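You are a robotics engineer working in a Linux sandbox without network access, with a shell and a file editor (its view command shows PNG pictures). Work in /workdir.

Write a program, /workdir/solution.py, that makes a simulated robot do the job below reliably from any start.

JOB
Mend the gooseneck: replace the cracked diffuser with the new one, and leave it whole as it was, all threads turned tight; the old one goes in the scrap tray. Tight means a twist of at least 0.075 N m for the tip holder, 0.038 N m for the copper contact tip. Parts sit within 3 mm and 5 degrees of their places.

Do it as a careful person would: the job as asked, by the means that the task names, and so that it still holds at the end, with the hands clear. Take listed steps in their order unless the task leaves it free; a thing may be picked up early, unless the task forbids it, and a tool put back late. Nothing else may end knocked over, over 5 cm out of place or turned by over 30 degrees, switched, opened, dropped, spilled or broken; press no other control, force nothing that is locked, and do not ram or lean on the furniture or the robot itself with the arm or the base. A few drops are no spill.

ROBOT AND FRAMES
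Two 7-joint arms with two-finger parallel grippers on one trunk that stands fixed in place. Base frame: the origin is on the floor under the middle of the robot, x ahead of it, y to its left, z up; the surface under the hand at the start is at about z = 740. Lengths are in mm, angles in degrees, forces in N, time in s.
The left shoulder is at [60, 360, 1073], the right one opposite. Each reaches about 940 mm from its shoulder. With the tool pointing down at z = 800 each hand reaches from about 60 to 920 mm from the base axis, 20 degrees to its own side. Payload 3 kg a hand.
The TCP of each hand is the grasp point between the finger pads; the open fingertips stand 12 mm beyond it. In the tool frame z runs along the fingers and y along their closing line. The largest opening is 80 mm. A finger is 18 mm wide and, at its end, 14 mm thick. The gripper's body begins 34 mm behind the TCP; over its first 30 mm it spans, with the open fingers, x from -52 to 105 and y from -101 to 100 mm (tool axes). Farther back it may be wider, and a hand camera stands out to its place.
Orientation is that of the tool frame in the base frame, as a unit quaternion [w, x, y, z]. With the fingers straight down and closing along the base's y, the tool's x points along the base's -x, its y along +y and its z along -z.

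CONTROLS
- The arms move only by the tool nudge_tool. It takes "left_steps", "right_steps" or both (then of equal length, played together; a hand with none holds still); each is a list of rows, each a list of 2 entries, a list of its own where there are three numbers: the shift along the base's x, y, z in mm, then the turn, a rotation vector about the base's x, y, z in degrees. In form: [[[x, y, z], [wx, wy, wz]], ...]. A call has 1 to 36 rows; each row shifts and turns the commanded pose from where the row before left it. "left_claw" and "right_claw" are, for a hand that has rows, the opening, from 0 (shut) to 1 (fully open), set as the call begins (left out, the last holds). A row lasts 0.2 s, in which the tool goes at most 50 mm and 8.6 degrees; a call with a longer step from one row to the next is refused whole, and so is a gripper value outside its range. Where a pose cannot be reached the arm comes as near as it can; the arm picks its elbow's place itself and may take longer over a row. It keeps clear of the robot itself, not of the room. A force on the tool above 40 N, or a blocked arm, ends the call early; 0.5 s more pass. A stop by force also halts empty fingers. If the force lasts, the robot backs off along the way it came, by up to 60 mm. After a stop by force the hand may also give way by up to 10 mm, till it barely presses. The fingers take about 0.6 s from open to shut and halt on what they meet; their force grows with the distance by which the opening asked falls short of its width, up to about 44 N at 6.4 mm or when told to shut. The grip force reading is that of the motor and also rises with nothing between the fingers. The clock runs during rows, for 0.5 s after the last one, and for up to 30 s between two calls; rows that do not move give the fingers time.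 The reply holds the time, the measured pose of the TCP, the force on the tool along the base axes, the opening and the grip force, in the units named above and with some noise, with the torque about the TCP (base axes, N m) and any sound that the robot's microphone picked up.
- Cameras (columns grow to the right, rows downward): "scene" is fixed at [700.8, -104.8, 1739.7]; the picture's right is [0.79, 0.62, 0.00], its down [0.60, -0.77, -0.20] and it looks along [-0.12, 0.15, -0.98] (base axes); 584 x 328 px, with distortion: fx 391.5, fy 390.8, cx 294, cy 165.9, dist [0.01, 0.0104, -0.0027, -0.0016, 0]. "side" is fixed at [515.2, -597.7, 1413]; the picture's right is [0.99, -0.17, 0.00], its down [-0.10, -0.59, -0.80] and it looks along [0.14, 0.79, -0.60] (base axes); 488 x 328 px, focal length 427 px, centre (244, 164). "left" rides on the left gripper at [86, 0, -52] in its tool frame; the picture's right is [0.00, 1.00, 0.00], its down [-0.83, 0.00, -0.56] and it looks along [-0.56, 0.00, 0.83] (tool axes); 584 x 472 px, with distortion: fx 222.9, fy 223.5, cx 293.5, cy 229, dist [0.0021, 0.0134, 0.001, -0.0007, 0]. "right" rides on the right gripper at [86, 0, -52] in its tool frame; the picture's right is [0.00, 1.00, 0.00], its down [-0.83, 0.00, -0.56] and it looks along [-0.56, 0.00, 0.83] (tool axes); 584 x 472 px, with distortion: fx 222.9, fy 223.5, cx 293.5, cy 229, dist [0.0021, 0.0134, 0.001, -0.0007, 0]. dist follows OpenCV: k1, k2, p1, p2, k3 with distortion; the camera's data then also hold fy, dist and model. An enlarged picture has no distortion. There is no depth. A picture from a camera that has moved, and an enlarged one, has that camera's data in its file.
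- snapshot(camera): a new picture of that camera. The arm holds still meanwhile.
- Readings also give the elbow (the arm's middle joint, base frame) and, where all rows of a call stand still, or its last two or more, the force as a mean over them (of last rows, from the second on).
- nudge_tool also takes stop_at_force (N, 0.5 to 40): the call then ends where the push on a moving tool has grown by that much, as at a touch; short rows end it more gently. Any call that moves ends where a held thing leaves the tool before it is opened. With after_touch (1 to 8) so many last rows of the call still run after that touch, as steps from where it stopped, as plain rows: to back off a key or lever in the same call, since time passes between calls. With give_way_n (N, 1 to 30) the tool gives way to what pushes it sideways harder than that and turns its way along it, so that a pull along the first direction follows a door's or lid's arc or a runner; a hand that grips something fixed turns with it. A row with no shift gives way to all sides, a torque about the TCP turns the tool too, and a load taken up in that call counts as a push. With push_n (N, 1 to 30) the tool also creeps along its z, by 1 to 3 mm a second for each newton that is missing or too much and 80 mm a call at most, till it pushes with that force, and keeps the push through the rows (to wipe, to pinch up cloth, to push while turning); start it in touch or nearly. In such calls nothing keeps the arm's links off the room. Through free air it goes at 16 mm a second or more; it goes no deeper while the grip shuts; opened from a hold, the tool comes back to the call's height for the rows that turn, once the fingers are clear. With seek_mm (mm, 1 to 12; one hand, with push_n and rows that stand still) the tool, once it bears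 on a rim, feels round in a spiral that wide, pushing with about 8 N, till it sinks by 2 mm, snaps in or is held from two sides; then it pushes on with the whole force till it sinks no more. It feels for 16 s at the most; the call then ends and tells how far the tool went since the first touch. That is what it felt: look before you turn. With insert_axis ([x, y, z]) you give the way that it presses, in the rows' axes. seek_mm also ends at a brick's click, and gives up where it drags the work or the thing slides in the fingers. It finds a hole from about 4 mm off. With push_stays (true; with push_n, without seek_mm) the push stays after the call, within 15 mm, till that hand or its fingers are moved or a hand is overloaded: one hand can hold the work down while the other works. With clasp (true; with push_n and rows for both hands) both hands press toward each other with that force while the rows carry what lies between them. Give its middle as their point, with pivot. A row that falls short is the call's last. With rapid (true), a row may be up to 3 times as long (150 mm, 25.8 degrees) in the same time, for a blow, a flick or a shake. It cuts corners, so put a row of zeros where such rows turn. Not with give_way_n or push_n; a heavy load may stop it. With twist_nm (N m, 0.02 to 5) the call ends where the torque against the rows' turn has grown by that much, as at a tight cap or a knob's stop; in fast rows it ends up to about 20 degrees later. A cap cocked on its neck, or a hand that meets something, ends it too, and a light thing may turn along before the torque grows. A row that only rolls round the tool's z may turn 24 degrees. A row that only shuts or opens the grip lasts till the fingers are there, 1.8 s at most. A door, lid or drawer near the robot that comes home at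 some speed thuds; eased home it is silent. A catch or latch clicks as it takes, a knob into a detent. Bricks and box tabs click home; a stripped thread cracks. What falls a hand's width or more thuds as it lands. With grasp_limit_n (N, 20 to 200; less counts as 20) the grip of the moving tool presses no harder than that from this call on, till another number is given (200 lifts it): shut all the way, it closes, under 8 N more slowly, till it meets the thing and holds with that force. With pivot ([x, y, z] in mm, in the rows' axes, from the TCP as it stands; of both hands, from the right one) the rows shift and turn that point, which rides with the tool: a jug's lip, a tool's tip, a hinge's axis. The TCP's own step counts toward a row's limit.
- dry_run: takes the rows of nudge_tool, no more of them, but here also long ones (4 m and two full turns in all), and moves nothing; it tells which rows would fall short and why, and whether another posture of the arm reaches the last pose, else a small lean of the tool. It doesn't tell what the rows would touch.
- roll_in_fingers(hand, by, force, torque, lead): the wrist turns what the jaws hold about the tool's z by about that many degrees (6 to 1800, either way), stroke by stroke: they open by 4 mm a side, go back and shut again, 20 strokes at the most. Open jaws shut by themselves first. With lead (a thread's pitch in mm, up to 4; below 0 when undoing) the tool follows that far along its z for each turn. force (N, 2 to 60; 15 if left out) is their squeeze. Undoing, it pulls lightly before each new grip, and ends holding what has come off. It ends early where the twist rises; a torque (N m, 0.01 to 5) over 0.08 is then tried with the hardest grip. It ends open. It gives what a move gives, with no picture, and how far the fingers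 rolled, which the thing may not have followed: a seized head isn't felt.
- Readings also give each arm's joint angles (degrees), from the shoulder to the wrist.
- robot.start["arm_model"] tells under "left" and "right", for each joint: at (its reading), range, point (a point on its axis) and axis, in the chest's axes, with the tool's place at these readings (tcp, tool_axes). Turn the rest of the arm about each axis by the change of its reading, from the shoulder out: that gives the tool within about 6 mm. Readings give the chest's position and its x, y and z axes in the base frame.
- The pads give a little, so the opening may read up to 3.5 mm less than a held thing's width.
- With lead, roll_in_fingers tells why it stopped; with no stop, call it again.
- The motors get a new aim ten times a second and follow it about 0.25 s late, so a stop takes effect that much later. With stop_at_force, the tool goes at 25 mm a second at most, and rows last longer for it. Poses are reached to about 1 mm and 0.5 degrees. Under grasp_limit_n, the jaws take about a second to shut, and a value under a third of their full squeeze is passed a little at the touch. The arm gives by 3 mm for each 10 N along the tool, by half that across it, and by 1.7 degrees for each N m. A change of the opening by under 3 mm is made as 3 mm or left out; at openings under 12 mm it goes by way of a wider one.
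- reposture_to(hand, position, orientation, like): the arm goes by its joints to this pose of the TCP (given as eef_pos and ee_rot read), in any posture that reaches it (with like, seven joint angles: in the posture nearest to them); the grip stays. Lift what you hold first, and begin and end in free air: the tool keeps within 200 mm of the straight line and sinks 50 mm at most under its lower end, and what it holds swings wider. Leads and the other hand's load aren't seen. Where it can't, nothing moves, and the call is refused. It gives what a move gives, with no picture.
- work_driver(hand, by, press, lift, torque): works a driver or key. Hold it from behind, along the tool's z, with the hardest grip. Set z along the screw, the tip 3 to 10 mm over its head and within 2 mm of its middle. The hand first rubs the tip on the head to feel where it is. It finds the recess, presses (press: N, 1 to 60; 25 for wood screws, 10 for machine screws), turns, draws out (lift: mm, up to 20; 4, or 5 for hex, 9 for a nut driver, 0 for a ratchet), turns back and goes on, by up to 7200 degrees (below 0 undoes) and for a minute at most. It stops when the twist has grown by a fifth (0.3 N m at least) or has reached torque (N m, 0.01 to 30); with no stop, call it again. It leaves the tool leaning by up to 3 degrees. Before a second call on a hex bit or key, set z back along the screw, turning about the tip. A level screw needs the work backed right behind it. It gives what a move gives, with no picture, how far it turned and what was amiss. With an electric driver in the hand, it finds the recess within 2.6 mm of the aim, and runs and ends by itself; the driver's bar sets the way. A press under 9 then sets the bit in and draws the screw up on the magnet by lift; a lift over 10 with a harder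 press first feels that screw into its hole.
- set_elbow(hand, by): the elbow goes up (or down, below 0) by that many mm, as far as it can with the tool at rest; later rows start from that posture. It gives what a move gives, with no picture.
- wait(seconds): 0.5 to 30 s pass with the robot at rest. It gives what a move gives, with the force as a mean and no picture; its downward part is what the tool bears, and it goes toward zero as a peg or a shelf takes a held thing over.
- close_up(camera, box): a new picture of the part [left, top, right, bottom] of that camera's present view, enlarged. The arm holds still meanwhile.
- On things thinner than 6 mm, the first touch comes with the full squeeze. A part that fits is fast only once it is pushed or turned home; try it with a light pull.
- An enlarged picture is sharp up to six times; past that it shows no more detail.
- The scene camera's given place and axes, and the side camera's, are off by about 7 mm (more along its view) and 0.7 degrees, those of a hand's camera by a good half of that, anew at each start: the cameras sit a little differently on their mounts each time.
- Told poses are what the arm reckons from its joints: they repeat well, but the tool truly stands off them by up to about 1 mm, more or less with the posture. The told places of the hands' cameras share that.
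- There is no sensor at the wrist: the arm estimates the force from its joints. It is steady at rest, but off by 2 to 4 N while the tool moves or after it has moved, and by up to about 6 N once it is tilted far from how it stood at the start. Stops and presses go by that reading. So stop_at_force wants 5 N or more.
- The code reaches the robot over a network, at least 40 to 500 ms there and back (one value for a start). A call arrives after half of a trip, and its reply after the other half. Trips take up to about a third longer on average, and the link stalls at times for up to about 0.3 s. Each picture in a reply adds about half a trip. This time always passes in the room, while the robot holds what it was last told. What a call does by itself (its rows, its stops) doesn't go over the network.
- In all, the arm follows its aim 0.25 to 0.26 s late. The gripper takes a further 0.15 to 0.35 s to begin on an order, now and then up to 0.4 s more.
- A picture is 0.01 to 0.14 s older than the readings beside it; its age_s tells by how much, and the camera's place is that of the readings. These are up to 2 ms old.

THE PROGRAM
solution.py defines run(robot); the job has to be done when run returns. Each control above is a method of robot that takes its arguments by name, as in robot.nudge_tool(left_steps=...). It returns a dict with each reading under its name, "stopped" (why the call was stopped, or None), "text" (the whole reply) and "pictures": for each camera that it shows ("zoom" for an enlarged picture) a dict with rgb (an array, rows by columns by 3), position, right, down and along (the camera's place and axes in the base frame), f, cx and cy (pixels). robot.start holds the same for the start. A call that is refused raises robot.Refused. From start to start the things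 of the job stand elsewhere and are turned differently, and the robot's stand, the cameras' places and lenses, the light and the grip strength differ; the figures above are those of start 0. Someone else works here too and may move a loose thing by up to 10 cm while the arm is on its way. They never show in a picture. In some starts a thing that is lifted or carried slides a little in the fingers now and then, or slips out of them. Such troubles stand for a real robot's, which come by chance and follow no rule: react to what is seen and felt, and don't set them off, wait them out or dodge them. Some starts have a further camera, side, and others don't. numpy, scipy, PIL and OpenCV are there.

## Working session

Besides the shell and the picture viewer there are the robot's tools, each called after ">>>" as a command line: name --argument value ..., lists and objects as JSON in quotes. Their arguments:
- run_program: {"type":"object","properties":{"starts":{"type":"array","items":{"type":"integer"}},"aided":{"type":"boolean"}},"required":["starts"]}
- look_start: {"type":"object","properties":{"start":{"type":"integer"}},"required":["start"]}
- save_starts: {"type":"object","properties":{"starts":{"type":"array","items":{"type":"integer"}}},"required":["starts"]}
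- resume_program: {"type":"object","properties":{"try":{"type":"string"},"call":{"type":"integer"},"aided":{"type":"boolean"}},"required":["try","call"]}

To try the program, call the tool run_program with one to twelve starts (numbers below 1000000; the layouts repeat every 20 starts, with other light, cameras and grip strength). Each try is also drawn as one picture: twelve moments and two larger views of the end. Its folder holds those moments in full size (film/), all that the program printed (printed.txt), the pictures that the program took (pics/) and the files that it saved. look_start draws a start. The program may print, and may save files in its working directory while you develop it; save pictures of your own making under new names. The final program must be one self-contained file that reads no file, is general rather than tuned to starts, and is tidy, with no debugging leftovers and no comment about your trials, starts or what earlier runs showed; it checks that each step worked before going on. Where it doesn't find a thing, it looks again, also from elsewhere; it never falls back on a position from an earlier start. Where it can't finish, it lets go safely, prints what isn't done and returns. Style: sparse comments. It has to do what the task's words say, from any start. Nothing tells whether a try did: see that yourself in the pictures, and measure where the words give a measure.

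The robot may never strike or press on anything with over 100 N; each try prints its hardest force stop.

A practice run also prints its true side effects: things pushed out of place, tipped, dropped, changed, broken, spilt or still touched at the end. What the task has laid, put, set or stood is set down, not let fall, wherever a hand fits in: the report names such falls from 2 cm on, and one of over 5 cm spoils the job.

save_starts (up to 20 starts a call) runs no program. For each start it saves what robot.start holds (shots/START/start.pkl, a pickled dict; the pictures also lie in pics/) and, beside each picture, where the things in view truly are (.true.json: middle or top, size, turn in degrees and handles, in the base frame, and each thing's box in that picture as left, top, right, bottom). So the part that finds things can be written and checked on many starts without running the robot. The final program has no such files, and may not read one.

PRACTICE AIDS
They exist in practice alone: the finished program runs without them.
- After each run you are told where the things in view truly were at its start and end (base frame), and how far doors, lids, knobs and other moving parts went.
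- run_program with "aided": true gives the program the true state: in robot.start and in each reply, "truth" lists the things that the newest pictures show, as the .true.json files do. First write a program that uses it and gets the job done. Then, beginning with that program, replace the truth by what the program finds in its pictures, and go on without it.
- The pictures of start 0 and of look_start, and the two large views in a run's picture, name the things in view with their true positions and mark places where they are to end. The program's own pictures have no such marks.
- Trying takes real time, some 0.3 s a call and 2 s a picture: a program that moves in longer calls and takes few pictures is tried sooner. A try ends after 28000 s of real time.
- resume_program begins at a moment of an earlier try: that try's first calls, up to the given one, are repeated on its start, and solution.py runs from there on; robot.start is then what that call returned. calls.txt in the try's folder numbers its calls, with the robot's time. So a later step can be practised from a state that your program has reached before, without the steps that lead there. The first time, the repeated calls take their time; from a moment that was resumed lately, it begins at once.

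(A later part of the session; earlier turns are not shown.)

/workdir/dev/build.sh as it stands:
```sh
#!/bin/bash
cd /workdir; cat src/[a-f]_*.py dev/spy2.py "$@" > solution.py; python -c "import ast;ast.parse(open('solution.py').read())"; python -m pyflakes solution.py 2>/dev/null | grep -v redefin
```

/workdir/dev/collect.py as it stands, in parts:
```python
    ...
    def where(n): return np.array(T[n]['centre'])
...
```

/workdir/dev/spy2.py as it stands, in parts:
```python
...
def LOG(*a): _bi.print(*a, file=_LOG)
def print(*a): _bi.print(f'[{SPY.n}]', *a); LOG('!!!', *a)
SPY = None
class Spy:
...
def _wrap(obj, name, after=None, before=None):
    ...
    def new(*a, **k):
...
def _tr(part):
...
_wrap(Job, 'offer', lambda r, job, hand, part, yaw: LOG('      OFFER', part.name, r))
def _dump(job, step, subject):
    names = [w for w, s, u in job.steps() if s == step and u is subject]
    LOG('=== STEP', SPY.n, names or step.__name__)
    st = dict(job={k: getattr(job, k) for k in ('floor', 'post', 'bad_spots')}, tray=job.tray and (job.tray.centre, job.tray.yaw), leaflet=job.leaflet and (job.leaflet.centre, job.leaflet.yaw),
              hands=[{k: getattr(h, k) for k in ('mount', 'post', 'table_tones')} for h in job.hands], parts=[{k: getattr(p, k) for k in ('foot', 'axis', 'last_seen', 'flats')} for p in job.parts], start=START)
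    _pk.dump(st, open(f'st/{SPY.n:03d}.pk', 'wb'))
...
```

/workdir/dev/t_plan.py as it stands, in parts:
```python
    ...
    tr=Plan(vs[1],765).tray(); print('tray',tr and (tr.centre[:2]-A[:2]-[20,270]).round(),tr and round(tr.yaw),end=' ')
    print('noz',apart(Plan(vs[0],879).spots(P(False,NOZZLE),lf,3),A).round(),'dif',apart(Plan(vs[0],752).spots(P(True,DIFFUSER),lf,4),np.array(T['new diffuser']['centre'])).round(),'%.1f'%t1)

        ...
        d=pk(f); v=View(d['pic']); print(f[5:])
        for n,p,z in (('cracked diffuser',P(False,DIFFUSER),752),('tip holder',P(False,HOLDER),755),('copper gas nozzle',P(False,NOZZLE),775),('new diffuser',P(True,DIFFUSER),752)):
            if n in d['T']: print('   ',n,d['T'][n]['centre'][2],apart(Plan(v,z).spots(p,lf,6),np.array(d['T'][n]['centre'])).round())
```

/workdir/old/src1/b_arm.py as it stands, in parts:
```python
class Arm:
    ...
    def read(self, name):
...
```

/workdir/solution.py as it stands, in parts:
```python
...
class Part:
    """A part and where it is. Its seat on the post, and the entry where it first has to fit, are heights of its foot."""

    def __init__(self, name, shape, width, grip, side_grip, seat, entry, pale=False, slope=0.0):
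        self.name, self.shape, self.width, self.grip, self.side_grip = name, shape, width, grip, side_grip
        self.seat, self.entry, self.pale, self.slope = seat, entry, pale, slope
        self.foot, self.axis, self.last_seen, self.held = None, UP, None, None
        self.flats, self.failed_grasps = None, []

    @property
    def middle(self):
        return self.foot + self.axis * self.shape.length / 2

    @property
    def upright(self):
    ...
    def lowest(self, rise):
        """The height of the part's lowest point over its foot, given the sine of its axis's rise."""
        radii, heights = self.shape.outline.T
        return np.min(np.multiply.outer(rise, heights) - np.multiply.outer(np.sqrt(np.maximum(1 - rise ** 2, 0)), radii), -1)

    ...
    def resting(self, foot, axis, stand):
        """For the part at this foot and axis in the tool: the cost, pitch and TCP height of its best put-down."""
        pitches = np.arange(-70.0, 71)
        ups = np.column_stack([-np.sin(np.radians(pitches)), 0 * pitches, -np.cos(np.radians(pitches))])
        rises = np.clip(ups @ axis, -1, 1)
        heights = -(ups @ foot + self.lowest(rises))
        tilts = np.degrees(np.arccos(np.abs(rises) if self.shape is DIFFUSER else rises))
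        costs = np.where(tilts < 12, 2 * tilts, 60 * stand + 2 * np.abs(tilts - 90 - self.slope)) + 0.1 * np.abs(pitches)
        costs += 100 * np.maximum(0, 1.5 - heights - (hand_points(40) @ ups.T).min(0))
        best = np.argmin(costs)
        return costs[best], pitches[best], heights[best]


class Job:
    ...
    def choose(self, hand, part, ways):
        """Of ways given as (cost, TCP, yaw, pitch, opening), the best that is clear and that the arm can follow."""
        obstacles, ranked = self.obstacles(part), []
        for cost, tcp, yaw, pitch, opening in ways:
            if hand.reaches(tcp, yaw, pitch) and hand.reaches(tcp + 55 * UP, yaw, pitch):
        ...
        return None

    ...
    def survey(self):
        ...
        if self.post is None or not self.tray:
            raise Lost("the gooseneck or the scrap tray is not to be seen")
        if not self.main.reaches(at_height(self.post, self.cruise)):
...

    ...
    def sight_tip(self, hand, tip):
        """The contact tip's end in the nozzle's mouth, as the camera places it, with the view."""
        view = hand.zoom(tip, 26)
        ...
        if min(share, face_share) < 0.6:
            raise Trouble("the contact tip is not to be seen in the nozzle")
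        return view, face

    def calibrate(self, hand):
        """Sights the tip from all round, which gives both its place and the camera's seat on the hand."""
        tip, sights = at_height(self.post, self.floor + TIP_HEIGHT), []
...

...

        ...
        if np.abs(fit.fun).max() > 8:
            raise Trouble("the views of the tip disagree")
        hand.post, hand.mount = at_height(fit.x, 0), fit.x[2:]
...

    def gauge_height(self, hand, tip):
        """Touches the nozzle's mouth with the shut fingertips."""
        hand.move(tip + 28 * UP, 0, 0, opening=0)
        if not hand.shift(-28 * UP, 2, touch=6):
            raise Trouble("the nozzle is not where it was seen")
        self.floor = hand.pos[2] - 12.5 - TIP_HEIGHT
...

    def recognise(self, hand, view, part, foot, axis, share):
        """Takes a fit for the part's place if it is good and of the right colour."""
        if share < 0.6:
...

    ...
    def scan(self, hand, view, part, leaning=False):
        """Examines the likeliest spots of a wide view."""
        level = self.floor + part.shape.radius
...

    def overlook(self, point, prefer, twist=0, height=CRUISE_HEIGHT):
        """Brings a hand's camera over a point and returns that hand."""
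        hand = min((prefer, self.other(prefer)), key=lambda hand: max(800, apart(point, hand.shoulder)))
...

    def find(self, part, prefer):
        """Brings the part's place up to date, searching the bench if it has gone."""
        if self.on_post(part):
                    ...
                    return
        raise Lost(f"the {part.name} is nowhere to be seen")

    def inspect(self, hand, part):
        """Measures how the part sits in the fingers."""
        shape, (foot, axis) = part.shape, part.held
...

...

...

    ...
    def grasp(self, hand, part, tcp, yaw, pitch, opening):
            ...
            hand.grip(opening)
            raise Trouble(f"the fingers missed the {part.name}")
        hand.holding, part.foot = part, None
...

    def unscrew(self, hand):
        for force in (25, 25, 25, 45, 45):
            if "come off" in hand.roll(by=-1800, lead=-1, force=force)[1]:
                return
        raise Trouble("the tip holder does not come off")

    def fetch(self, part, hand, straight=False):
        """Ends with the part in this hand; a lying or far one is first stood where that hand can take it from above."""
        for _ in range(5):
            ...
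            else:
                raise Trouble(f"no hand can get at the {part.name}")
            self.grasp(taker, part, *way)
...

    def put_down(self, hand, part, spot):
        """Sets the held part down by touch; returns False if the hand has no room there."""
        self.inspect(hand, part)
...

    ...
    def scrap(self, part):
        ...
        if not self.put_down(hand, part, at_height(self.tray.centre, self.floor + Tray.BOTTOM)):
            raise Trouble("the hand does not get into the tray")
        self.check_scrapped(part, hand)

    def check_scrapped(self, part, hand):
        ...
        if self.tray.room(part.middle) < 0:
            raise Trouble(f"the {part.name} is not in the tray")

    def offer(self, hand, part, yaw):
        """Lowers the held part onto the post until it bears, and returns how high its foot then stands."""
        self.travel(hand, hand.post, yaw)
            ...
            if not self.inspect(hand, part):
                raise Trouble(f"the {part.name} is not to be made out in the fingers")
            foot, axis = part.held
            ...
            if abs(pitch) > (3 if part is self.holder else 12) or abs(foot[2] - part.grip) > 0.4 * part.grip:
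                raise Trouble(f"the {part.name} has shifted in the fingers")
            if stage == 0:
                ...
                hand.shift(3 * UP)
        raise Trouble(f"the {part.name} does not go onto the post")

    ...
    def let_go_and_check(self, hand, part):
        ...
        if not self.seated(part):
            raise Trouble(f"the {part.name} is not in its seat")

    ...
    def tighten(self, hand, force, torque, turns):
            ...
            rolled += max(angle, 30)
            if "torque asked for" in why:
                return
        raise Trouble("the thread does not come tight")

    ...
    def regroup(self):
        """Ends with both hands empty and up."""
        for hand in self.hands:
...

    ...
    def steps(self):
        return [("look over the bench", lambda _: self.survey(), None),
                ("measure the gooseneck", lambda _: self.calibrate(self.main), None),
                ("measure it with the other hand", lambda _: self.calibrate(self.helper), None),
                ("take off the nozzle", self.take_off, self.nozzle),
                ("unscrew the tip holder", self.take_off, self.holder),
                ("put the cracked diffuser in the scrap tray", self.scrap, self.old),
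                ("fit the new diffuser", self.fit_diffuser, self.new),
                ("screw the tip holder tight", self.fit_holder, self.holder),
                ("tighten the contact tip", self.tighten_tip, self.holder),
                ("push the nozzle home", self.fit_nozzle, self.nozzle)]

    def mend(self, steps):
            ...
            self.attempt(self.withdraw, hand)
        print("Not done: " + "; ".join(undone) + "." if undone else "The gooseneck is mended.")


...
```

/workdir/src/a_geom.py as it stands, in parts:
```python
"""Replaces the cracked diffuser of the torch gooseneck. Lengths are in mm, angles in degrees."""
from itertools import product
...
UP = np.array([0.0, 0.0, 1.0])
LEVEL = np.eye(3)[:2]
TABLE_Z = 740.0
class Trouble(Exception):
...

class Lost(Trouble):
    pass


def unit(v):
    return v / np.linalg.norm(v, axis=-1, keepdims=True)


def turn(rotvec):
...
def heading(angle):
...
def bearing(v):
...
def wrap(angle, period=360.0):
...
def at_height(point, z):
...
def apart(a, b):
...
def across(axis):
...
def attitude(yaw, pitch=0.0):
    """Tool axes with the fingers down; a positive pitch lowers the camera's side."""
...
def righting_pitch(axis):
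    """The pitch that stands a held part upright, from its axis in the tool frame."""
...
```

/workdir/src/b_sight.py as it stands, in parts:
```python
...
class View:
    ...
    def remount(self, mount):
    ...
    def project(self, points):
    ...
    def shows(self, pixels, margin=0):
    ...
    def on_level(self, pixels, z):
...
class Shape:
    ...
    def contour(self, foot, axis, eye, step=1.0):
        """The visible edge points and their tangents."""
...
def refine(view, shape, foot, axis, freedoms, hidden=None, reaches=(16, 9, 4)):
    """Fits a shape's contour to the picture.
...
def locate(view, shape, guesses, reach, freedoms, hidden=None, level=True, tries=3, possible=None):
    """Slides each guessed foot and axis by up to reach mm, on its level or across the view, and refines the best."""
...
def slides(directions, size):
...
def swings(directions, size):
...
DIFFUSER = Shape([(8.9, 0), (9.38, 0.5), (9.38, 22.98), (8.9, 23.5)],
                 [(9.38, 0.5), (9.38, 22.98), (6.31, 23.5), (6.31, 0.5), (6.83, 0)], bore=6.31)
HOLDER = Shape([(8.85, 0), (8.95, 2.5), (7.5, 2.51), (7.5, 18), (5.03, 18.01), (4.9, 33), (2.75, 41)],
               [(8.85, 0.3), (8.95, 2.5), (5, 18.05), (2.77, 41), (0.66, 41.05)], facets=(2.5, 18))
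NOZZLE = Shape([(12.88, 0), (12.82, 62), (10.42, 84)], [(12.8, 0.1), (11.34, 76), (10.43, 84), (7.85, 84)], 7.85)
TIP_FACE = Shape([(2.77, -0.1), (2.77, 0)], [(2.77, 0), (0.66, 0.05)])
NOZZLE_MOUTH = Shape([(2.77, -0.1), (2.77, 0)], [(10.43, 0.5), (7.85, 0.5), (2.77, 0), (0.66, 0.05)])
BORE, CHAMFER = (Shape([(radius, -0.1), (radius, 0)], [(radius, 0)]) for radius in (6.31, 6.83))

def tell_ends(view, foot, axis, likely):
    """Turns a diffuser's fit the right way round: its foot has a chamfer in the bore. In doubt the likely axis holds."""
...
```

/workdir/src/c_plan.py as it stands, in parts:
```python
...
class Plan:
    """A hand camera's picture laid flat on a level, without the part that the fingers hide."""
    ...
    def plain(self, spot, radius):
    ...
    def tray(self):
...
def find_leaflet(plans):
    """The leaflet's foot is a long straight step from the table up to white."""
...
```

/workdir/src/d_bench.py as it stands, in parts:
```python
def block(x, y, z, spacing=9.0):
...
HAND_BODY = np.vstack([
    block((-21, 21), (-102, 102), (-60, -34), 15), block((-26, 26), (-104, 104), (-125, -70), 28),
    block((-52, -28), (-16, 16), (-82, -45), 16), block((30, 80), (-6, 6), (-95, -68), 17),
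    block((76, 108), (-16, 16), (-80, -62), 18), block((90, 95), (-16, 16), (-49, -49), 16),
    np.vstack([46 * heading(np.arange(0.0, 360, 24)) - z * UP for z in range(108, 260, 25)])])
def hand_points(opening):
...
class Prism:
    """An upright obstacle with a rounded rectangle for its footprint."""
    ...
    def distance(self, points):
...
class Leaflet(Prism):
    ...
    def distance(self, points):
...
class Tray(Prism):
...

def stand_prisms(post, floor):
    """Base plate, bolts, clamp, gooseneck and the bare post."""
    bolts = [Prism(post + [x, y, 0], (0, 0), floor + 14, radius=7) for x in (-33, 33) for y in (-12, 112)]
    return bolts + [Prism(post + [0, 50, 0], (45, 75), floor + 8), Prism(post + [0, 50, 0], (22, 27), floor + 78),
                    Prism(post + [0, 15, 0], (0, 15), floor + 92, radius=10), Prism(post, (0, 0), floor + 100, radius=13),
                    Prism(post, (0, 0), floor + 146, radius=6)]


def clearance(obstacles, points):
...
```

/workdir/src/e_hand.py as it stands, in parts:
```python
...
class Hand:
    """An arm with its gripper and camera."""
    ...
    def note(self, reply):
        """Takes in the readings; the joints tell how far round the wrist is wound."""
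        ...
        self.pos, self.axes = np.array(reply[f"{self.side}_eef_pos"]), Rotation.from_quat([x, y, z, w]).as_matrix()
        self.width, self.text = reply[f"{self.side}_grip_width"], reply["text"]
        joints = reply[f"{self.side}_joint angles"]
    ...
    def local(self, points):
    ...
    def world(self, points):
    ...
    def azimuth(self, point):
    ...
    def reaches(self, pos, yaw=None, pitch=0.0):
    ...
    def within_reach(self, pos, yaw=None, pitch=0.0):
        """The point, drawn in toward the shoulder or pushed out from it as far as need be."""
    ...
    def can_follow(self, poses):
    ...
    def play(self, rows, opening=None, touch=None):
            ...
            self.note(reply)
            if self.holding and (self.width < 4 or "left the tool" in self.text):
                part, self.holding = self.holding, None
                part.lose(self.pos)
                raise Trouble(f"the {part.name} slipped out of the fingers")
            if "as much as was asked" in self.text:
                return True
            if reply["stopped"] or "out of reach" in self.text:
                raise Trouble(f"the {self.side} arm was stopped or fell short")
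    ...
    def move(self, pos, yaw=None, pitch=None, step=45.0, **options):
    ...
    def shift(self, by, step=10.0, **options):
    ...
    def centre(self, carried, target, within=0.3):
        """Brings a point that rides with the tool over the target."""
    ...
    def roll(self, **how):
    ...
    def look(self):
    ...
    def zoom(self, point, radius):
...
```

```bash
cd /workdir && python - <<'E'
p='src/b_sight.py'; s=open(p).read()
a=s.index('def tell_ends')
s=s[:a]+'''def upside_down(view, foot, axis):
    """Whether a diffuser's fit has its ends mixed up: the true foot has a chamfer in the bore."""
    middle = foot + axis * DIFFUSER.length / 2
    ray = unit(view.eye - middle)
    out = axis * np.sign(axis @ ray)
    freedoms = slides(across(ray), 0.3) + slides([ray], 1)
    face, _, bore = refine(view, BORE, middle + out * DIFFUSER.length / 2, out, freedoms, reaches=(6, 3))
    chamfer = refine(view, CHAMFER, face + 0.5 * out, out, slides(across(ray), 0.02), reaches=(3,))[2]
    return out @ ray > 0.45 and bore > 0.7 and (chamfer > 0.55) == (axis @ ray > 0)
'''
open(p,'w').write(s)

p='src/a_geom.py'; s=open(p).read()
s=s.replace('''class Lost(Trouble):
    pass
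''','''class Lost(Trouble):
    pass


class Stuck(Trouble):
    pass
''')
open(p,'w').write(s)

p='src/e_hand.py'; s=open(p).read()
s=s.replace('''            if self.holding and (self.width < 4 or "left the tool" in self.text):
''','''            if "left the tool" in self.text:
                self.note(self.robot.wait(seconds=0.5))
            if self.holding and self.width < 4:
''')
s=s.replace('''            if "as much as was asked" in self.text:
                return True
            if reply["stopped"] or "out of reach" in self.text:''','''            if "as much as was asked" in reply["text"]:
                return True
            if reply["stopped"] or "out of reach" in reply["text"]:''')
s=s.replace('''            if "left the tool" in self.text:''','''            if "left the tool" in reply["text"]:''')
s=s.replace('''        self.width, self.text = reply[f"{self.side}_grip_width"], reply["text"]''','''        self.width = reply[f"{self.side}_grip_width"]''')
open(p,'w').write(s)

p='src/d_bench.py'; s=open(p).read()
s=s.replace('''    """Base plate, bolts, clamp, gooseneck and the bare post."""
    bolts = [Prism(post + [x, y, 0], (0, 0), floor + 14, radius=7) for x in (-33, 33) for y in (-12, 112)]
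    return bolts + [Prism(post + [0, 50, 0], (45, 75), floor + 8), Prism(post + [0, 50, 0], (22, 27), floor + 78),
                    Prism(post + [0, 15, 0], (0, 15), floor + 92, radius=10), Prism(post, (0, 0), floor + 100, radius=13),
                    Prism(post, (0, 0), floor + 146, radius=6)]
''','''    """Base plate, clamp, gooseneck, bare post and bolts."""
    bolts = [Prism(post + [x, y, 0], (0, 0), floor + 14, radius=7) for x in (-33, 33) for y in (-12, 112)]
    return [Prism(post + [0, 50, 0], (45, 75), floor + 8), Prism(post + [0, 50, 0], (22, 27), floor + 78),
            Prism(post + [0, 15, 0], (0, 15), floor + 92, radius=10), Prism(post, (0, 0), floor + 100, radius=13),
            Prism(post, (0, 0), floor + 146, radius=6)] + bolts
''')
open(p,'w').write(s)
E
cat > src/f_job.py <<'E'


TIP_HEIGHT = 180.5
CRUISE_HEIGHT = 265.0
HOLDER_TORQUE = 0.16
TIP_TORQUE = 0.07
YAWS = range(-240, 241, 10)
LOOSE = slides(LEVEL, 4) + slides([UP], 1.5) + swings(LEVEL, 2) + swings([UP], 6)


class Part:
    """A part and where it is.

    Heights over its foot: grip, where it is taken standing, and side_grip, where it is taken lying.
    Heights of its foot over the bench: seat, and entry, where it first has to fit the post.
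    The hand may lean by up to lean while it fits the part; slope is how the part lies on the bench.
    """

    def __init__(self, name, shape, width, grip, side_grip, seat, entry, lean, slope=0.0, pale=False):
        self.name, self.shape, self.width, self.grip, self.side_grip = name, shape, width, grip, side_grip
        self.seat, self.entry, self.lean, self.slope, self.pale = seat, entry, lean, slope, pale
        self.foot, self.axis, self.last_seen, self.held, self.flats = None, UP, None, None, None

    @property
    def middle(self):
        return self.foot + self.axis * self.shape.length / 2

    @property
    def standing(self):
        return abs(self.axis[2]) > 0.97

    @property
    def held_straight(self):
        foot, axis = self.held
        return abs(righting_pitch(axis)) < self.lean and abs(axis[1]) < 0.08 and abs(foot @ axis + self.grip) < 0.4 * self.grip

    def place(self, foot, axis):
        self.foot, self.axis = foot, axis
        self.last_seen = self.middle

    def flip(self):
        self.place(self.foot + self.axis * self.shape.length, -self.axis)

    def lose(self, near):
        self.foot, self.axis, self.flats, self.last_seen = None, UP, None, near

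    def lowest(self, rise):
        """The height of the part's lowest point over its foot, given the sine of its axis's rise."""
        radii, heights = self.shape.outline.T
        level = np.sqrt(np.maximum(1 - rise ** 2, 0))
        return np.min(np.multiply.outer(rise, heights) - np.multiply.outer(level, radii), -1)

    def obstacle(self):
        radius, length = self.shape.radius, self.shape.length
        lean = np.linalg.norm(self.axis[:2])
        top = self.middle[2] + abs(self.axis[2]) * length / 2 + lean * radius
        return Prism(self.middle, (max(0, lean * length / 2 - radius), 0), top, bearing(self.axis), radius)

    def resting(self, foot, axis, stand):
        """For the part at this foot and axis in the tool: the cost, pitch and TCP height of its best put-down."""
        pitches = np.arange(-70.0, 71)
        ups = np.column_stack([-np.sin(np.radians(pitches)), 0 * pitches, -np.cos(np.radians(pitches))])
        rises = np.clip(ups @ axis, -1, 1)
        heights = -(ups @ foot + self.lowest(rises))
        tilts = np.degrees(np.arccos(rises if stand else np.abs(rises)))
        costs = np.where(tilts < 12, 2 * tilts, 60 * stand + 2 * np.abs(tilts - 90 - self.slope)) + 0.1 * np.abs(pitches)
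        costs += 100 * np.maximum(0, 1.5 - heights - (hand_points(40) @ ups.T).min(0))
        best = np.argmin(costs)
        return costs[best], pitches[best], heights[best]


class Job:
    def __init__(self, robot):
        self.robot = robot
        self.main, self.helper = self.hands = Hand(robot, "right"), Hand(robot, "left")
        self.nozzle = Part("nozzle", NOZZLE, 25.7, grip=58, side_grip=52, seat=97, entry=142, lean=10)
        self.holder = Part("tip holder", HOLDER, 15, grip=15.5, side_grip=19, seat=139.5, entry=146, lean=3, slope=7.5)
        diffuser = dict(shape=DIFFUSER, width=18.8, grip=16, side_grip=18, seat=115.5, entry=139, lean=20)
        self.old, self.new = Part("cracked diffuser", **diffuser), Part("new diffuser", **diffuser, pale=True)
        self.parts = self.nozzle, self.holder, self.old, self.new
        self.floor = TABLE_Z
        self.post = self.tray = self.leaflet = None
        self.way, self.failed_ways, self.bad_spots = None, [], []

    # Moving about

    @property
    def cruise(self):
        return self.floor + CRUISE_HEIGHT

    def other(self, hand):
        return self.hands[hand is self.hands[0]]

    def rise(self, hand):
        if hand.pos[2] < self.cruise - 5:
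            hand.move(hand.within_reach(at_height(hand.pos, self.cruise), hand.yaw, hand.pitch))

    def withdraw(self, hand):
        home = np.array([420.0, -480.0 * hand.sign, self.floor + 390])
        if np.linalg.norm(hand.pos - home) > 20:
            self.rise(hand)
            hand.move(home, 0, 0)

    def travel(self, hand, point, yaw, pitch=0.0, opening=None, height=CRUISE_HEIGHT):
        self.withdraw(self.other(hand))
        self.rise(hand)
        hand.move(hand.within_reach(at_height(point, self.floor + height), yaw, pitch), yaw, pitch, opening=opening)

    def on_post(self, part):
        return part.foot is not None and apart(part.foot, self.post) < 8 and part.foot[2] > self.floor + 80

    def obstacles(self, but):
        parts = [part.obstacle() for part in self.parts if part.foot is not None and part is not but]
        stand = [] if self.post is None else stand_prisms(self.post, self.floor)
        return stand + parts + [thing for thing in (self.tray, self.leaflet) if thing]

    def ground(self, spot):
        if self.post is not None and stand_prisms(self.post, self.floor)[0].distance(at_height(spot, self.floor)) < 0:
            return self.floor + PLATE
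        return self.floor + Tray.BOTTOM * (self.tray is not None and self.tray.room(spot) > 0)

    def choose(self, hand, part, ways):
        """Of ways given as (cost, TCP, yaw, pitch, opening), the best that is clear and that the arm can follow."""
        obstacles, ranked = self.obstacles(part), []
        for cost, tcp, yaw, pitch, opening in ways:
            if hand.reaches(tcp, yaw, pitch) and hand.reaches(tcp + 55 * UP, yaw, pitch):
                points = tcp + hand_points(opening) @ attitude(yaw, pitch).T
                room = clearance(obstacles, points)
                if room > 1.5 and points[:, 2].min() > self.floor + 0.5:
                    cost += 40 / room + max(0, 25 - room) + 0.02 * abs(yaw - hand.yaw)
                    cost += 60 * sum(np.abs(np.r_[tcp, yaw, pitch] - failed).max() < 12 for failed in self.failed_ways)
                    ranked.append((cost, tcp, yaw, pitch, opening))
        for _, tcp, yaw, pitch, opening in sorted(ranked, key=lambda way: way[0])[:40]:
            above = hand.within_reach(at_height(tcp, self.cruise), yaw, pitch)
            beyond = tcp - 8 * UP, yaw, pitch + 4 * np.sign(pitch)
            if pitch == 0 or hand.can_follow([(above, yaw, pitch), (tcp, yaw, pitch), beyond]):
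                self.way = np.r_[tcp, yaw, pitch]
                return tcp, yaw, pitch, opening
        return None

    # Looking

    def survey(self):
        for x in (600, 500, 680):
            for hand in self.hands:
                hand.move([x, -215 * hand.sign, self.floor + 390], 0, 0, opening=80)
            views = [hand.look() for hand in self.hands]
            plans = [Plan(view, self.floor) for view in views]
            self.leaflet = self.leaflet or find_leaflet(plans)
            for hand, view, plan in zip(self.hands, views, plans):
                hand.table_tones = plan.table
                self.tray = Plan(view, self.floor + Tray.HEIGHT).tray() or self.tray
                if self.post is None:
                    self.post = self.find_post(hand, view)
                if self.new.foot is None:
                    self.scan(hand, view, self.new)
            if self.leaflet and self.tray and self.post is not None and self.new.foot is not None:
                break
        if self.post is None or not self.tray:
            raise Lost("the gooseneck or the scrap tray is not to be seen")
        if not self.main.reaches(at_height(self.post, self.cruise)):
            self.main, self.helper = self.helper, self.main

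    def find_post(self, hand, view):
        seat = self.floor + self.nozzle.seat
        for spot in Plan(view, seat + NOZZLE.length / 2).spots(self.nozzle, self.leaflet, 4):
            close, foot = hand.zoom(spot, 75), at_height(spot, seat)
            for reach in (35, 10):
                foot, _, share = locate(close, NOZZLE, [(at_height(foot, seat), UP)], reach, slides(np.eye(3), 5))
            if share > 0.55:
                return at_height(foot, 0)
        return None

    def sight_tip(self, hand, tip):
        """The contact tip's end in the nozzle's mouth, as the camera places it, with the view."""
        view = hand.zoom(tip, 26)
        ray = unit(tip - view.eye)
        guesses = [(tip + depth * ray, UP) for depth in (-10, -5, 0, 5, 10)]
        mouth, _, share = locate(view, NOZZLE_MOUTH, guesses, 15, slides(np.eye(3), 4), level=False)
        face, _, face_share = refine(view, TIP_FACE, mouth, UP, slides(across(ray), 0.5), reaches=(5, 3))
        if min(share, face_share) < 0.6:
            raise Trouble("the contact tip is not to be seen in the nozzle")
        return view, face

    def calibrate(self, hand):
        """Sights the tip from all round, which gives both its place and the camera's seat on the hand."""
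        tip, sights = at_height(self.post, self.floor + TIP_HEIGHT), []
        self.travel(hand, tip, 0, opening=80)
        for height, yaw in ((85, 0), (22, 0), (22, 90), (22, 180), (85, 180)):
            yaw *= hand.sign
            hand.move(hand.within_reach(tip + height * UP, yaw), yaw, 0)
            view, seen = self.sight_tip(hand, tip)
            sights.append((view, (seen - view.eye) @ view.axes))
            if yaw == 0:
                tip = seen
        if hand is self.main:
            self.gauge_height(hand, tip)

        def misses(unknown):
            point, mount, rows = at_height(unknown, self.floor + TIP_HEIGHT), unknown[2:], []
            for view, seen in sights:
                miss, ray = (point - view.remount(mount).eye) @ view.axes - seen, unit(seen)
                rows.append(miss - 0.6 * ray * (miss @ ray))
            return np.r_[np.concatenate(rows) / 0.1, mount[:3] / 4, mount[3:] / 0.5]

        fit = least_squares(misses, np.r_[tip[:2], np.zeros(6)])
        if np.abs(fit.fun).max() > 8:
            raise Trouble("the views of the tip disagree")
        hand.post, hand.mount = at_height(fit.x, 0), fit.x[2:]
        if hand is self.main:
            self.post = hand.post
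            for part in (self.nozzle, self.holder, self.old):
                part.place(at_height(self.post, self.floor + part.seat), UP)

    def gauge_height(self, hand, tip):
        """Touches the nozzle's mouth with the shut fingertips."""
        hand.move(tip + 28 * UP, 0, 0, opening=0)
        if not hand.shift(-28 * UP, 2, touch=6):
            raise Trouble("the nozzle is not where it was seen")
        self.floor = hand.pos[2] - 12.5 - TIP_HEIGHT
        hand.shift(20 * UP)

    def measure_tray(self, hand):
        for height in (CRUISE_HEIGHT, 360, CRUISE_HEIGHT):
            self.travel(hand, self.tray.centre + [30, 0, 0], 0, height=height)
            expected, self.tray = self.tray, Plan(hand.look(), self.floor + Tray.HEIGHT).tray() or self.tray
            if self.tray is not expected and apart(self.tray.centre, expected.centre) < 25:
                return

    def recognise(self, hand, view, part, foot, axis, share):
        """Takes a fit for the part's place if it is good and of the right colour."""
        if share < 0.6:
            return False
        outline = view.project(part.shape.contour(foot, axis, view.eye)[0])
        inside = cv2.fillConvexPoly(np.zeros(view.size[::-1], np.uint8), cv2.convexHull(outline.astype(np.int32)), 1)
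        tint = (np.median(view.tones[inside > 0], 0) - hand.table_tones) @ [0, 0.6, 1]
        if part.shape is DIFFUSER and (tint < 0.25) != part.pale:
            return False
        reverse = part.shape is DIFFUSER and axis @ part.axis < 0
        part.place(foot, axis)
        if reverse:
            part.flip()
        return True

    def examine(self, hand, part, spot):
        """Looks closely for the part about a spot: standing, lying or, beside other things, leaning."""
        shape = part.shape
        view = hand.zoom(spot, 32 + shape.length / 2)
        crowded = clearance(self.obstacles(part), at_height(spot, self.floor + 5)) < shape.length / 2 + 10
        rises = np.radians([-part.slope] + crowded * [-25, -12, 12, 25, 45])
        axes = [UP] + [heading(float(a)) * np.cos(rise) + UP * np.sin(rise) for rise in rises for a in range(0, 360, 12)]
        guesses = []
        for base, axis in product({self.ground(spot + 12 * heading(float(a))) for a in range(0, 360, 90)}, axes):
            middle = view.on_level(view.project(spot), base - part.lowest(axis[2]) + axis[2] * shape.length / 2)
            guesses.append((middle - axis * shape.length / 2, axis))
        return self.recognise(hand, view, part, *locate(view, shape, guesses, 25, LOOSE, tries=5 + 5 * crowded))

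    def examine_post(self, hand, part):
        seat, travel = at_height(hand.post, self.floor + part.seat), part.entry - part.seat + 3
        view = hand.zoom(seat + UP * (part.shape.length + travel) / 2, (part.shape.length + travel) / 2 + 10)
        guesses = [(seat + height * UP, UP) for height in np.arange(0, travel, 2)]
        freedoms = slides(LEVEL, 0.6) + slides([UP], 2) + swings(LEVEL, 1)
        part.axis = UP
        return self.recognise(hand, view, part, *locate(view, part.shape, guesses, 1.5, freedoms))

    def scan(self, hand, view, part):
        """Examines the likeliest spots of a wide view."""
        level = self.floor + part.shape.radius
        spots = list(Plan(view, level).spots(part, self.leaflet, 8))
        if part is not self.new and part.last_seen is not None:
            spots.sort(key=lambda spot: apart(spot, part.last_seen))
        if self.tray and view.shows(view.project(at_height(self.tray.centre, level)), 30):
            spots += [at_height(self.tray.centre + k * self.tray.frame[:, 0], level) for k in (0, -40, 40)]
        return any(self.examine(hand, part, spot) for spot in spots)

    def overlook(self, point, prefer, twist=0, height=CRUISE_HEIGHT):
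        """Brings a hand's camera over a point and returns that hand."""
        hand = min((prefer, self.other(prefer)), key=lambda hand: max(800, apart(point, hand.shoulder)))
        yaw = hand.azimuth(point) + twist * hand.sign
        self.travel(hand, point - 20 * heading(yaw), yaw, opening=80, height=height)
        return hand

    def find(self, part, prefer):
        """Brings the part's place up to date, searching the bench if it has gone."""
        if self.on_post(part):
            return
        if part.foot is not None and self.examine(self.overlook(part.middle, prefer), part, part.middle):
            return
        near = self.post if part.last_seen is None else part.last_seen
        part.lose(near)
        self.robot.wait(seconds=2)
        if apart(near, self.post) < 40:
            self.travel(self.main, self.post, 0, opening=80)
            if self.examine_post(self.main, part):
                return
        sweep = [(self.post + [dx, dy, 0], 0) for dy in (-50, -380, 300) for dx in (-20, -220)]
        for point, twist in [(near, 0), (near, 100)] + sweep + [(near, 180), (near, -80)]:
            hand = self.overlook(point, prefer, twist, 360)
            if self.scan(hand, hand.look(), part):
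                self.examine(self.overlook(part.middle, prefer, twist), part, part.middle)
                return
        raise Lost(f"the {part.name} is nowhere to be seen")

    def inspect(self, hand, part):
        """Measures how the part sits in the fingers."""
        shape, (foot, axis) = part.shape, part.held
        middle = foot + axis * shape.length / 2
        view = hand.zoom(hand.world(middle), shape.length / 2 + 14)
        ray = unit(hand.world(middle) - view.eye)

        def behind_pads(points):
            x, y, z = (hand.local(points) - [hand.lens[0], 0, hand.lens[2]]).T
            return (np.abs(np.degrees(np.arctan2(-x, z)) - 57) < 8) & (np.abs(y) > hand.width / 2 - 2.2)

        def between_pads(foot, axis):
            nearest = hand.local(foot + axis * np.clip((hand.pos - foot) @ axis, 0, shape.length))
            return np.all(np.abs(nearest) < [9, 4, 13])

        x, y, z = hand.axes.T
        freedoms = slides([x, z], 2) + slides([y], 0.7) + swings([y], 3) + swings([x, z], 0.7)
        for tilts, reach in (((0, -3, 3), 6), (range(-42, 43, 6), 14)):
            swung = [turn([0, tilt, 0]) for tilt in tilts]
            guesses = [(hand.world(swing @ foot) + depth * ray, hand.axes @ swing @ axis)
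                       for swing in swung for depth in np.arange(-reach, reach + 1, 2)]
            seen, seen_axis, share = locate(view, shape, guesses, reach + 2, freedoms, behind_pads, False, 5, between_pads)
            if share > 0.62 and between_pads(seen, seen_axis):
                part.held = hand.local(seen), seen_axis @ hand.axes
                return True
        return False

    # Taking up and putting down

    def grasps(self, hand, part):
        shape = part.shape
        if part.standing:
            grip = part.middle + UP * (part.grip - shape.length / 2)
            ways = [(0 if part.flats is None else 0.4 * abs(wrap(yaw - part.flats, 60)), grip, yaw, pitch, part.width, 0)
                    for yaw, pitch in product(YAWS, (0,) if self.on_post(part) else (0, 15, -15, 30, -30))]
        else:
            ways = []
            for half_turns, skew, pitch, lift in product(range(-2, 3), (0, 20, -20, 90), (32, 16, 0, -25, -40, -52), (0, 7)):
                yaw = bearing(part.axis) + 180 * half_turns + skew
                grip = part.foot + part.axis * (part.side_grip if skew == 0 else shape.length / 2)
                width = shape.length * abs(np.sin(np.radians(skew))) + 2 * shape.radius * np.cos(np.radians(skew))
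                for aside in (0, -5, 5):
                    ways.append((40 * bool(skew) + 15 * lift + 3 * abs(aside), grip + aside * heading(yaw), yaw, pitch, width, lift))
        base = part.foot[2] + part.lowest(part.axis[2])
        for cost, tcp, yaw, pitch, width, lift in ways:
            axes = attitude(yaw, pitch)
            tcp = at_height(tcp, max(tcp[2], base + 1.5 - (hand_points(0)[len(HAND_BODY):] @ axes[2]).min()) + lift)
            if not hand.reaches(tcp, yaw, pitch) or part.obstacle().distance(tcp + HAND_BODY @ axes.T).min() < 2:
                continue
            cost += part.resting((part.foot - tcp) @ axes, part.axis @ axes, part is not self.old)[0] + 0.5 * abs(pitch)
            cost += 80 * (part.axis[2] > 0.97 and abs(pitch) > part.lean)
            for margin in (24, 10):
                if width + margin <= 80:
                    yield cost + (24 - margin), tcp, yaw, pitch, width + margin

    def approach(self, hand, part, tcp, yaw, pitch, opening):
        """Hovers over the part for a close look. Returns where to grip, or None if that needs planning anew."""
        before, axis = part.middle, part.axis
        self.travel(hand, tcp, yaw, pitch, opening)
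        hand.move(at_height(tcp, max(tcp[2] + 30, part.obstacle().top + 28)), yaw, pitch)
        if self.on_post(part):
            if self.examine_post(hand, part):
                return at_height(hand.post, part.foot[2] + part.grip)
        else:
            view = hand.zoom(before, part.shape.length / 2 + 18)
            if self.recognise(hand, view, part, *locate(view, part.shape, [(part.foot, axis)], 8, LOOSE)):
                if part is self.new and upside_down(view, part.foot, part.axis):
                    part.flip()
                if part.axis @ axis < 0.97 or apart(part.middle, before) > 6:
                    return None
                return tcp + np.clip(part.middle - before, [-6, -6, -0.5], [6, 6, 3])
        part.lose(before)
        self.failed_ways.append(self.way)
        return None

    def take(self, hand, part, tcp):
        mounted, opening = self.on_post(part), hand.width
        blocked = hand.move(tcp + 8 * UP, step=5, touch=8)
        if not blocked:
            hand.centre(np.zeros(3), tcp, 0.5)
            hand.shift(UP * (tcp[2] - hand.pos[2]), 4, touch=8)
            part.held = hand.local(part.foot) * [1, 0 if part.standing else 1, 1], part.axis @ hand.axes
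            if mounted and part is self.holder:
                self.unscrew(hand)
            else:
                hand.grip(0)
        if blocked or not part.width - 7 < hand.width < max(part.shape.length, part.width) + 3:
            hand.grip(opening)
            raise Trouble(f"the fingers missed the {part.name}")
        hand.holding, part.foot = part, None
        hand.shift(20 * UP, 4)
        clear = self.floor + (TIP_HEIGHT if part is self.nozzle else self.holder.entry) + part.grip + 8
        if mounted and hand.pos[2] < clear:
            hand.shift(UP * (clear - hand.pos[2]))
        self.rise(hand)

    def unscrew(self, hand):
        for force in (25, 25, 25, 45, 45):
            if "come off" in hand.roll(by=-1800, lead=-1, force=force)[1]:
                return
        raise Trouble("the tip holder does not come off")

    def fetch(self, part, hand, straight=False):
        """Ends with the part in this hand; a lying or far one is first stood where that hand can take it from above."""
        for _ in range(10):
            self.find(part, hand)
            for taker in (hand, self.other(hand)):
                way = self.choose(taker, part, self.grasps(taker, part))
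                if way:
                    break
            else:
                raise Stuck(f"no hand can get at the {part.name}")
            tcp = self.approach(taker, part, *way)
            if tcp is not None:
                self.take(taker, part, tcp)
                if taker is hand and (part.held_straight or not straight):
                    return
                self.put_aside(taker, part, hand)
        raise Trouble(f"the {part.name} is not to be had straight in the fingers")

    def put_down(self, hand, part, spot):
        """Sets the held part down by touch; returns False if the hand has no room there."""
        self.inspect(hand, part)
        foot, axis = part.held
        _, pitch, height = part.resting(foot, axis, part is not self.old)
        ways = []
        for yaw in YAWS:
            axes = attitude(yaw, pitch)
            outward = heading(hand.azimuth(spot))
            tcp = at_height(spot - axes @ (foot + axis * part.shape.length / 2), spot[2] + height)
            cost = 30 * outward @ (axes @ axis - axes[:, 2]) + 0.05 * abs(yaw - hand.azimuth(spot)) * (abs(pitch) < 20)
            ways.append((cost, tcp, yaw, pitch, min(80, hand.width + 18)))
        way = self.choose(hand, part, ways)
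        if not way:
            return False
        tcp, yaw, pitch, opening = way
        self.travel(hand, tcp, yaw, pitch)
        hand.move(tcp + 18 * UP, yaw, pitch)
        if not hand.shift(-26 * UP, 3, touch=6) or hand.pos[2] > tcp[2] + 12:
            self.rise(hand)
            return False
        part.flats = yaw if part is self.holder and hand.width < 14.6 and abs(pitch) < 5 else None
        part.place(hand.world(foot), hand.axes @ axis)
        hand.grip(opening)
        hand.shift(25 * UP, 6)
        self.rise(hand)
        return True

    def free_spots(self, part, hands):
        """Places on the bench well away from everything and from the bench's edge, near the gooseneck."""
        spots = at_height(self.post, self.floor) + block((-200, 100), (-400, 200), (0, 0), 25)
        costs = 0.2 * apart(spots, self.post + [-60, -60, 0]) + 0.3 * np.maximum(0, self.post[0] - 100 - spots[:, 0])
        for obstacle in self.obstacles(part):
            tall = obstacle.top > self.floor + 60
            costs += np.maximum(0, 110 + 40 * tall + 50 * (part is self.nozzle) - obstacle.distance(spots))
        for spot in spots[np.argsort(costs)]:
            reached = all(330 < apart(spot, hand.shoulder) < 730 for hand in hands)
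            if reached and all(apart(spot, bad) > 60 for bad in self.bad_spots):
                yield spot

    def put_aside(self, hand, part, taker=None):
        clear = None
        for _, spot in zip(range(6), self.free_spots(part, (hand, taker or hand))):
            self.travel(hand, spot, 10 * round(hand.azimuth(spot) / 10))
            if Plan(hand.look(), self.floor).plain(spot, 50):
                clear = spot
                if self.put_down(hand, part, spot):
                    if not self.examine(hand, part, part.middle):
                        self.find(part, hand)
                    return
            self.bad_spots.append(spot)
        self.bad_spots = []
        self.let_go(hand, part, next(self.free_spots(part, [hand])) if clear is None else clear)
        self.find(part, hand)

    def let_go(self, hand, part, spot):
        """Lowers the part until it bears, however it sits in the fingers."""
        self.travel(hand, spot, hand.azimuth(spot))
        hand.shift(UP * (self.floor + 8 - hand.pos[2]), 5, touch=6)
        hand.grip(min(80, hand.width + 18))
        part.lose(spot)
        self.rise(hand)

    # The steps

    def take_off(self, part):
        self.find(part, self.main)
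        if self.on_post(part):
            self.fetch(part, self.main)
            self.put_aside(self.main, part)

    def tray_hand(self):
        return min(self.hands, key=lambda hand: apart(self.tray.centre, hand.shoulder))

    def in_tray(self, part):
        hand = self.tray_hand()
        self.measure_tray(hand)
        self.find(part, hand)
        return self.tray.room(part.middle) > 0

    def scrap(self, part):
        hand = self.tray_hand()
        try:
            self.fetch(part, hand)
        except Stuck:
            if self.in_tray(part):
                return
            raise
        self.measure_tray(hand)
        if not self.put_down(hand, part, at_height(self.tray.centre, self.floor + Tray.BOTTOM)):
            raise Trouble("the hand does not get into the tray")
        if not self.in_tray(part):
            raise Trouble(f"the {part.name} is not in the tray")

    def check_scrap(self, part):
        if not self.in_tray(part):
            self.scrap(part)

    def offer(self, hand, part, yaw):
        """Lowers the held part onto the post until it bears, and returns how high its foot then stands."""
        self.travel(hand, hand.post, yaw)
        over = TIP_HEIGHT + 5 if part is self.nozzle else self.holder.entry + 6
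        heights = [over + 4, over, part.entry + 2.5]
        probes = [np.zeros(3)] * 4 + [radius * heading(a + 45 * radius) for radius in (0.8, 1.5) for a in (0, 180, 90, 270)]
        for stage, probe in enumerate(probes):
            if not self.inspect(hand, part):
                raise Trouble(f"the {part.name} is not to be made out in the fingers")
            if not part.held_straight:
                raise Trouble(f"the {part.name} has shifted in the fingers")
            foot, axis = part.held
            pitch = righting_pitch(axis)
            if stage == 0 or abs(pitch - hand.pitch) > 1.5:
                height = self.floor + heights[0] if stage == 0 else hand.world(foot)[2]
                hand.move(at_height(hand.post, height) - attitude(yaw, pitch) @ foot, yaw, pitch)
            if stage == 0:
                continue
            hand.centre(foot, hand.post + probe)
            goal = heights[2] if stage == 1 else part.seat - 3
            touched = hand.shift(UP * (self.floor + goal - hand.world(foot)[2]), 3, touch=7)
            height = hand.world(foot)[2] - self.floor
            if stage > 1 and height < part.entry - (0 if part is self.holder else 8):
                return height
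            if touched:
                hand.shift(3 * UP)
        raise Trouble(f"the {part.name} does not go onto the post")

    def seated(self, part):
        return self.on_post(part) and part.foot[2] < self.floor + part.seat + 1.3

    def let_go_and_check(self, hand, part):
        part.lose(self.post)
        hand.grip(part.width + 24)
        hand.shift(UP * (self.floor + part.seat + part.shape.length + 30 - hand.pos[2]))
        if not (self.examine_post(hand, part) and self.seated(part)):
            raise Trouble(f"the {part.name} is not in its seat")

    def fit_diffuser(self, part):
        if part.foot is None:
            self.find(part, self.main)
        if not self.seated(part):
            self.fetch(part, self.main, straight=True)
            self.offer(self.main, part, 180 * self.main.sign * (righting_pitch(part.held[1]) < -5))
            self.let_go_and_check(self.main, part)

    def tighten(self, hand, force, torque, turns):
        rolled = 0.0
        while rolled < 360 * turns:
            angle, why = hand.roll(by=min(1800, 360 * turns), lead=1, force=force, torque=torque)
            rolled += max(angle, 30)
            if "torque asked for" in why:
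                return
        raise Trouble("the thread does not come tight")

    def fit_holder(self, part):
        hand = self.main
        self.fetch(part, hand, straight=True)
        self.offer(hand, part, 180 * hand.sign)
        hand.move(hand.pos - 1.5 * UP, 0, 0)
        hand.holding = None
        part.lose(self.post)
        self.tighten(hand, 25, HOLDER_TORQUE, 6)
        self.let_go_and_check(hand, part)

    def tighten_tip(self, part):
        hand = self.main
        self.travel(hand, hand.post, 0, opening=26)
        hand.move(at_height(hand.post, self.floor + TIP_HEIGHT + 16), 0, 0)
        hand.centre(np.zeros(3), hand.post)
        hand.shift(UP * (self.floor + TIP_HEIGHT - 9.5 - hand.pos[2]), 5, touch=8)
        self.tighten(hand, 45, TIP_TORQUE, 2)
        self.let_go_and_check(hand, part)

    def fit_nozzle(self, part):
        hand = self.main
        self.fetch(part, hand, straight=True)
        height = self.offer(hand, part, 0)
        hand.shift(UP * (part.seat - 12 - height), 2, touch=24)
        self.let_go_and_check(hand, part)

    def regroup(self):
        """Ends with both hands empty and up."""
        for hand, _ in product(self.hands, range(4)):
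            if self.way is not None:
                self.failed_ways.append(self.way)
                self.way = None
            try:
                if not hand.holding and hand.pos[2] < self.cruise - 5 and hand.width > 4:
                    hand.grip(min(80, hand.width + 8))
                self.rise(hand)
                if hand.holding:
                    self.put_aside(hand, hand.holding)
                    self.way = None
            except (Trouble, self.robot.Refused) as trouble:
                print(trouble)

    def attempt(self, step, subject):
        for _ in range(10):
            try:
                step(subject)
                return True
            except (Trouble, self.robot.Refused) as trouble:
                print(trouble)
                self.regroup()
                if isinstance(trouble, Lost):
                    break
        return False

    def steps(self):
        return [("look over the bench", lambda _: self.survey(), None),
                ("measure the gooseneck", lambda _: self.calibrate(self.main), None),
                ("measure it with the other hand", lambda _: self.calibrate(self.helper), None),
                ("take off the nozzle", self.take_off, self.nozzle),
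                ("unscrew the tip holder", self.take_off, self.holder),
                ("put the cracked diffuser in the scrap tray", self.scrap, self.old),
                ("fit the new diffuser", self.fit_diffuser, self.new),
                ("screw the tip holder tight", self.fit_holder, self.holder),
                ("tighten the contact tip", self.tighten_tip, self.holder),
                ("push the nozzle home", self.fit_nozzle, self.nozzle),
                ("see that the cracked diffuser is still in the tray", self.check_scrap, self.old)]

    def mend(self, steps):
        undone = []
        for index, (words, step, subject) in enumerate(steps):
            if not self.attempt(step, subject):
                undone.append(words)
                if subject is not self.old or self.on_post(self.old):
                    undone += [words for words, _, _ in steps[index + 1:]]
                    break
        for hand in self.hands:
            self.attempt(self.withdraw, hand)
        print("Not done: " + "; ".join(undone) + "." if undone else "The gooseneck is mended.")


def run(robot):
    job = Job(robot)
    job.mend(job.steps())
E
python - <<'E'
p='/workdir/src/d_bench.py'; s=open(p).read()
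s=s.replace('''def stand_prisms''','''PLATE = 8.0


def stand_prisms''').replace("(45, 75), floor + 8)","(45, 75), floor + PLATE)")
open(p,'w').write(s)
p='/workdir/src/f_job.py'; s=open(p).read()
s=s.replace('''        heights = [over + 4, over, part.entry + 2.5]
''','')
s=s.replace("over = TIP_HEIGHT + 5 if part is self.nozzle else self.holder.entry + 6","over = TIP_HEIGHT + 9 if part is self.nozzle else self.holder.entry + 10")
s=s.replace("height = self.floor + heights[0] if stage == 0","height = self.floor + over if stage == 0").replace("goal = heights[2] if stage == 1","goal = part.entry + 2.5 if stage == 1")
open(p,'w').write(s)
p='/workdir/dev/spy2.py'; s=open(p).read()
s=s.replace("def _dump(",'''def _ud(r, view, foot, axis):
    middle = foot + axis * DIFFUSER.length / 2; ray = unit(view.eye - middle); out = axis * np.sign(axis @ ray)
    face, _, bore = refine(view, BORE, middle + out * DIFFUSER.length / 2, out, slides(across(ray), 0.3) + slides([ray], 1), reaches=(6, 3))
    LOG('      ENDS', r, 'cos %.2f bore %.2f chamfer %.2f' % (out @ ray, bore, refine(view, CHAMFER, face + 0.5 * out, out, slides(across(ray), 0.02), reaches=(3,))[2]), _tr(SPY.job.new))
_wrap(globals(), 'upside_down', _ud)
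_wrap(Job, 'measure_tray', lambda r, job, hand: LOG('      TRAY', job.tray.centre, job.tray.yaw))
def _dump(''')
open(p,'w').write(s)
E
dev/build.sh
```

```text
(no output)
```

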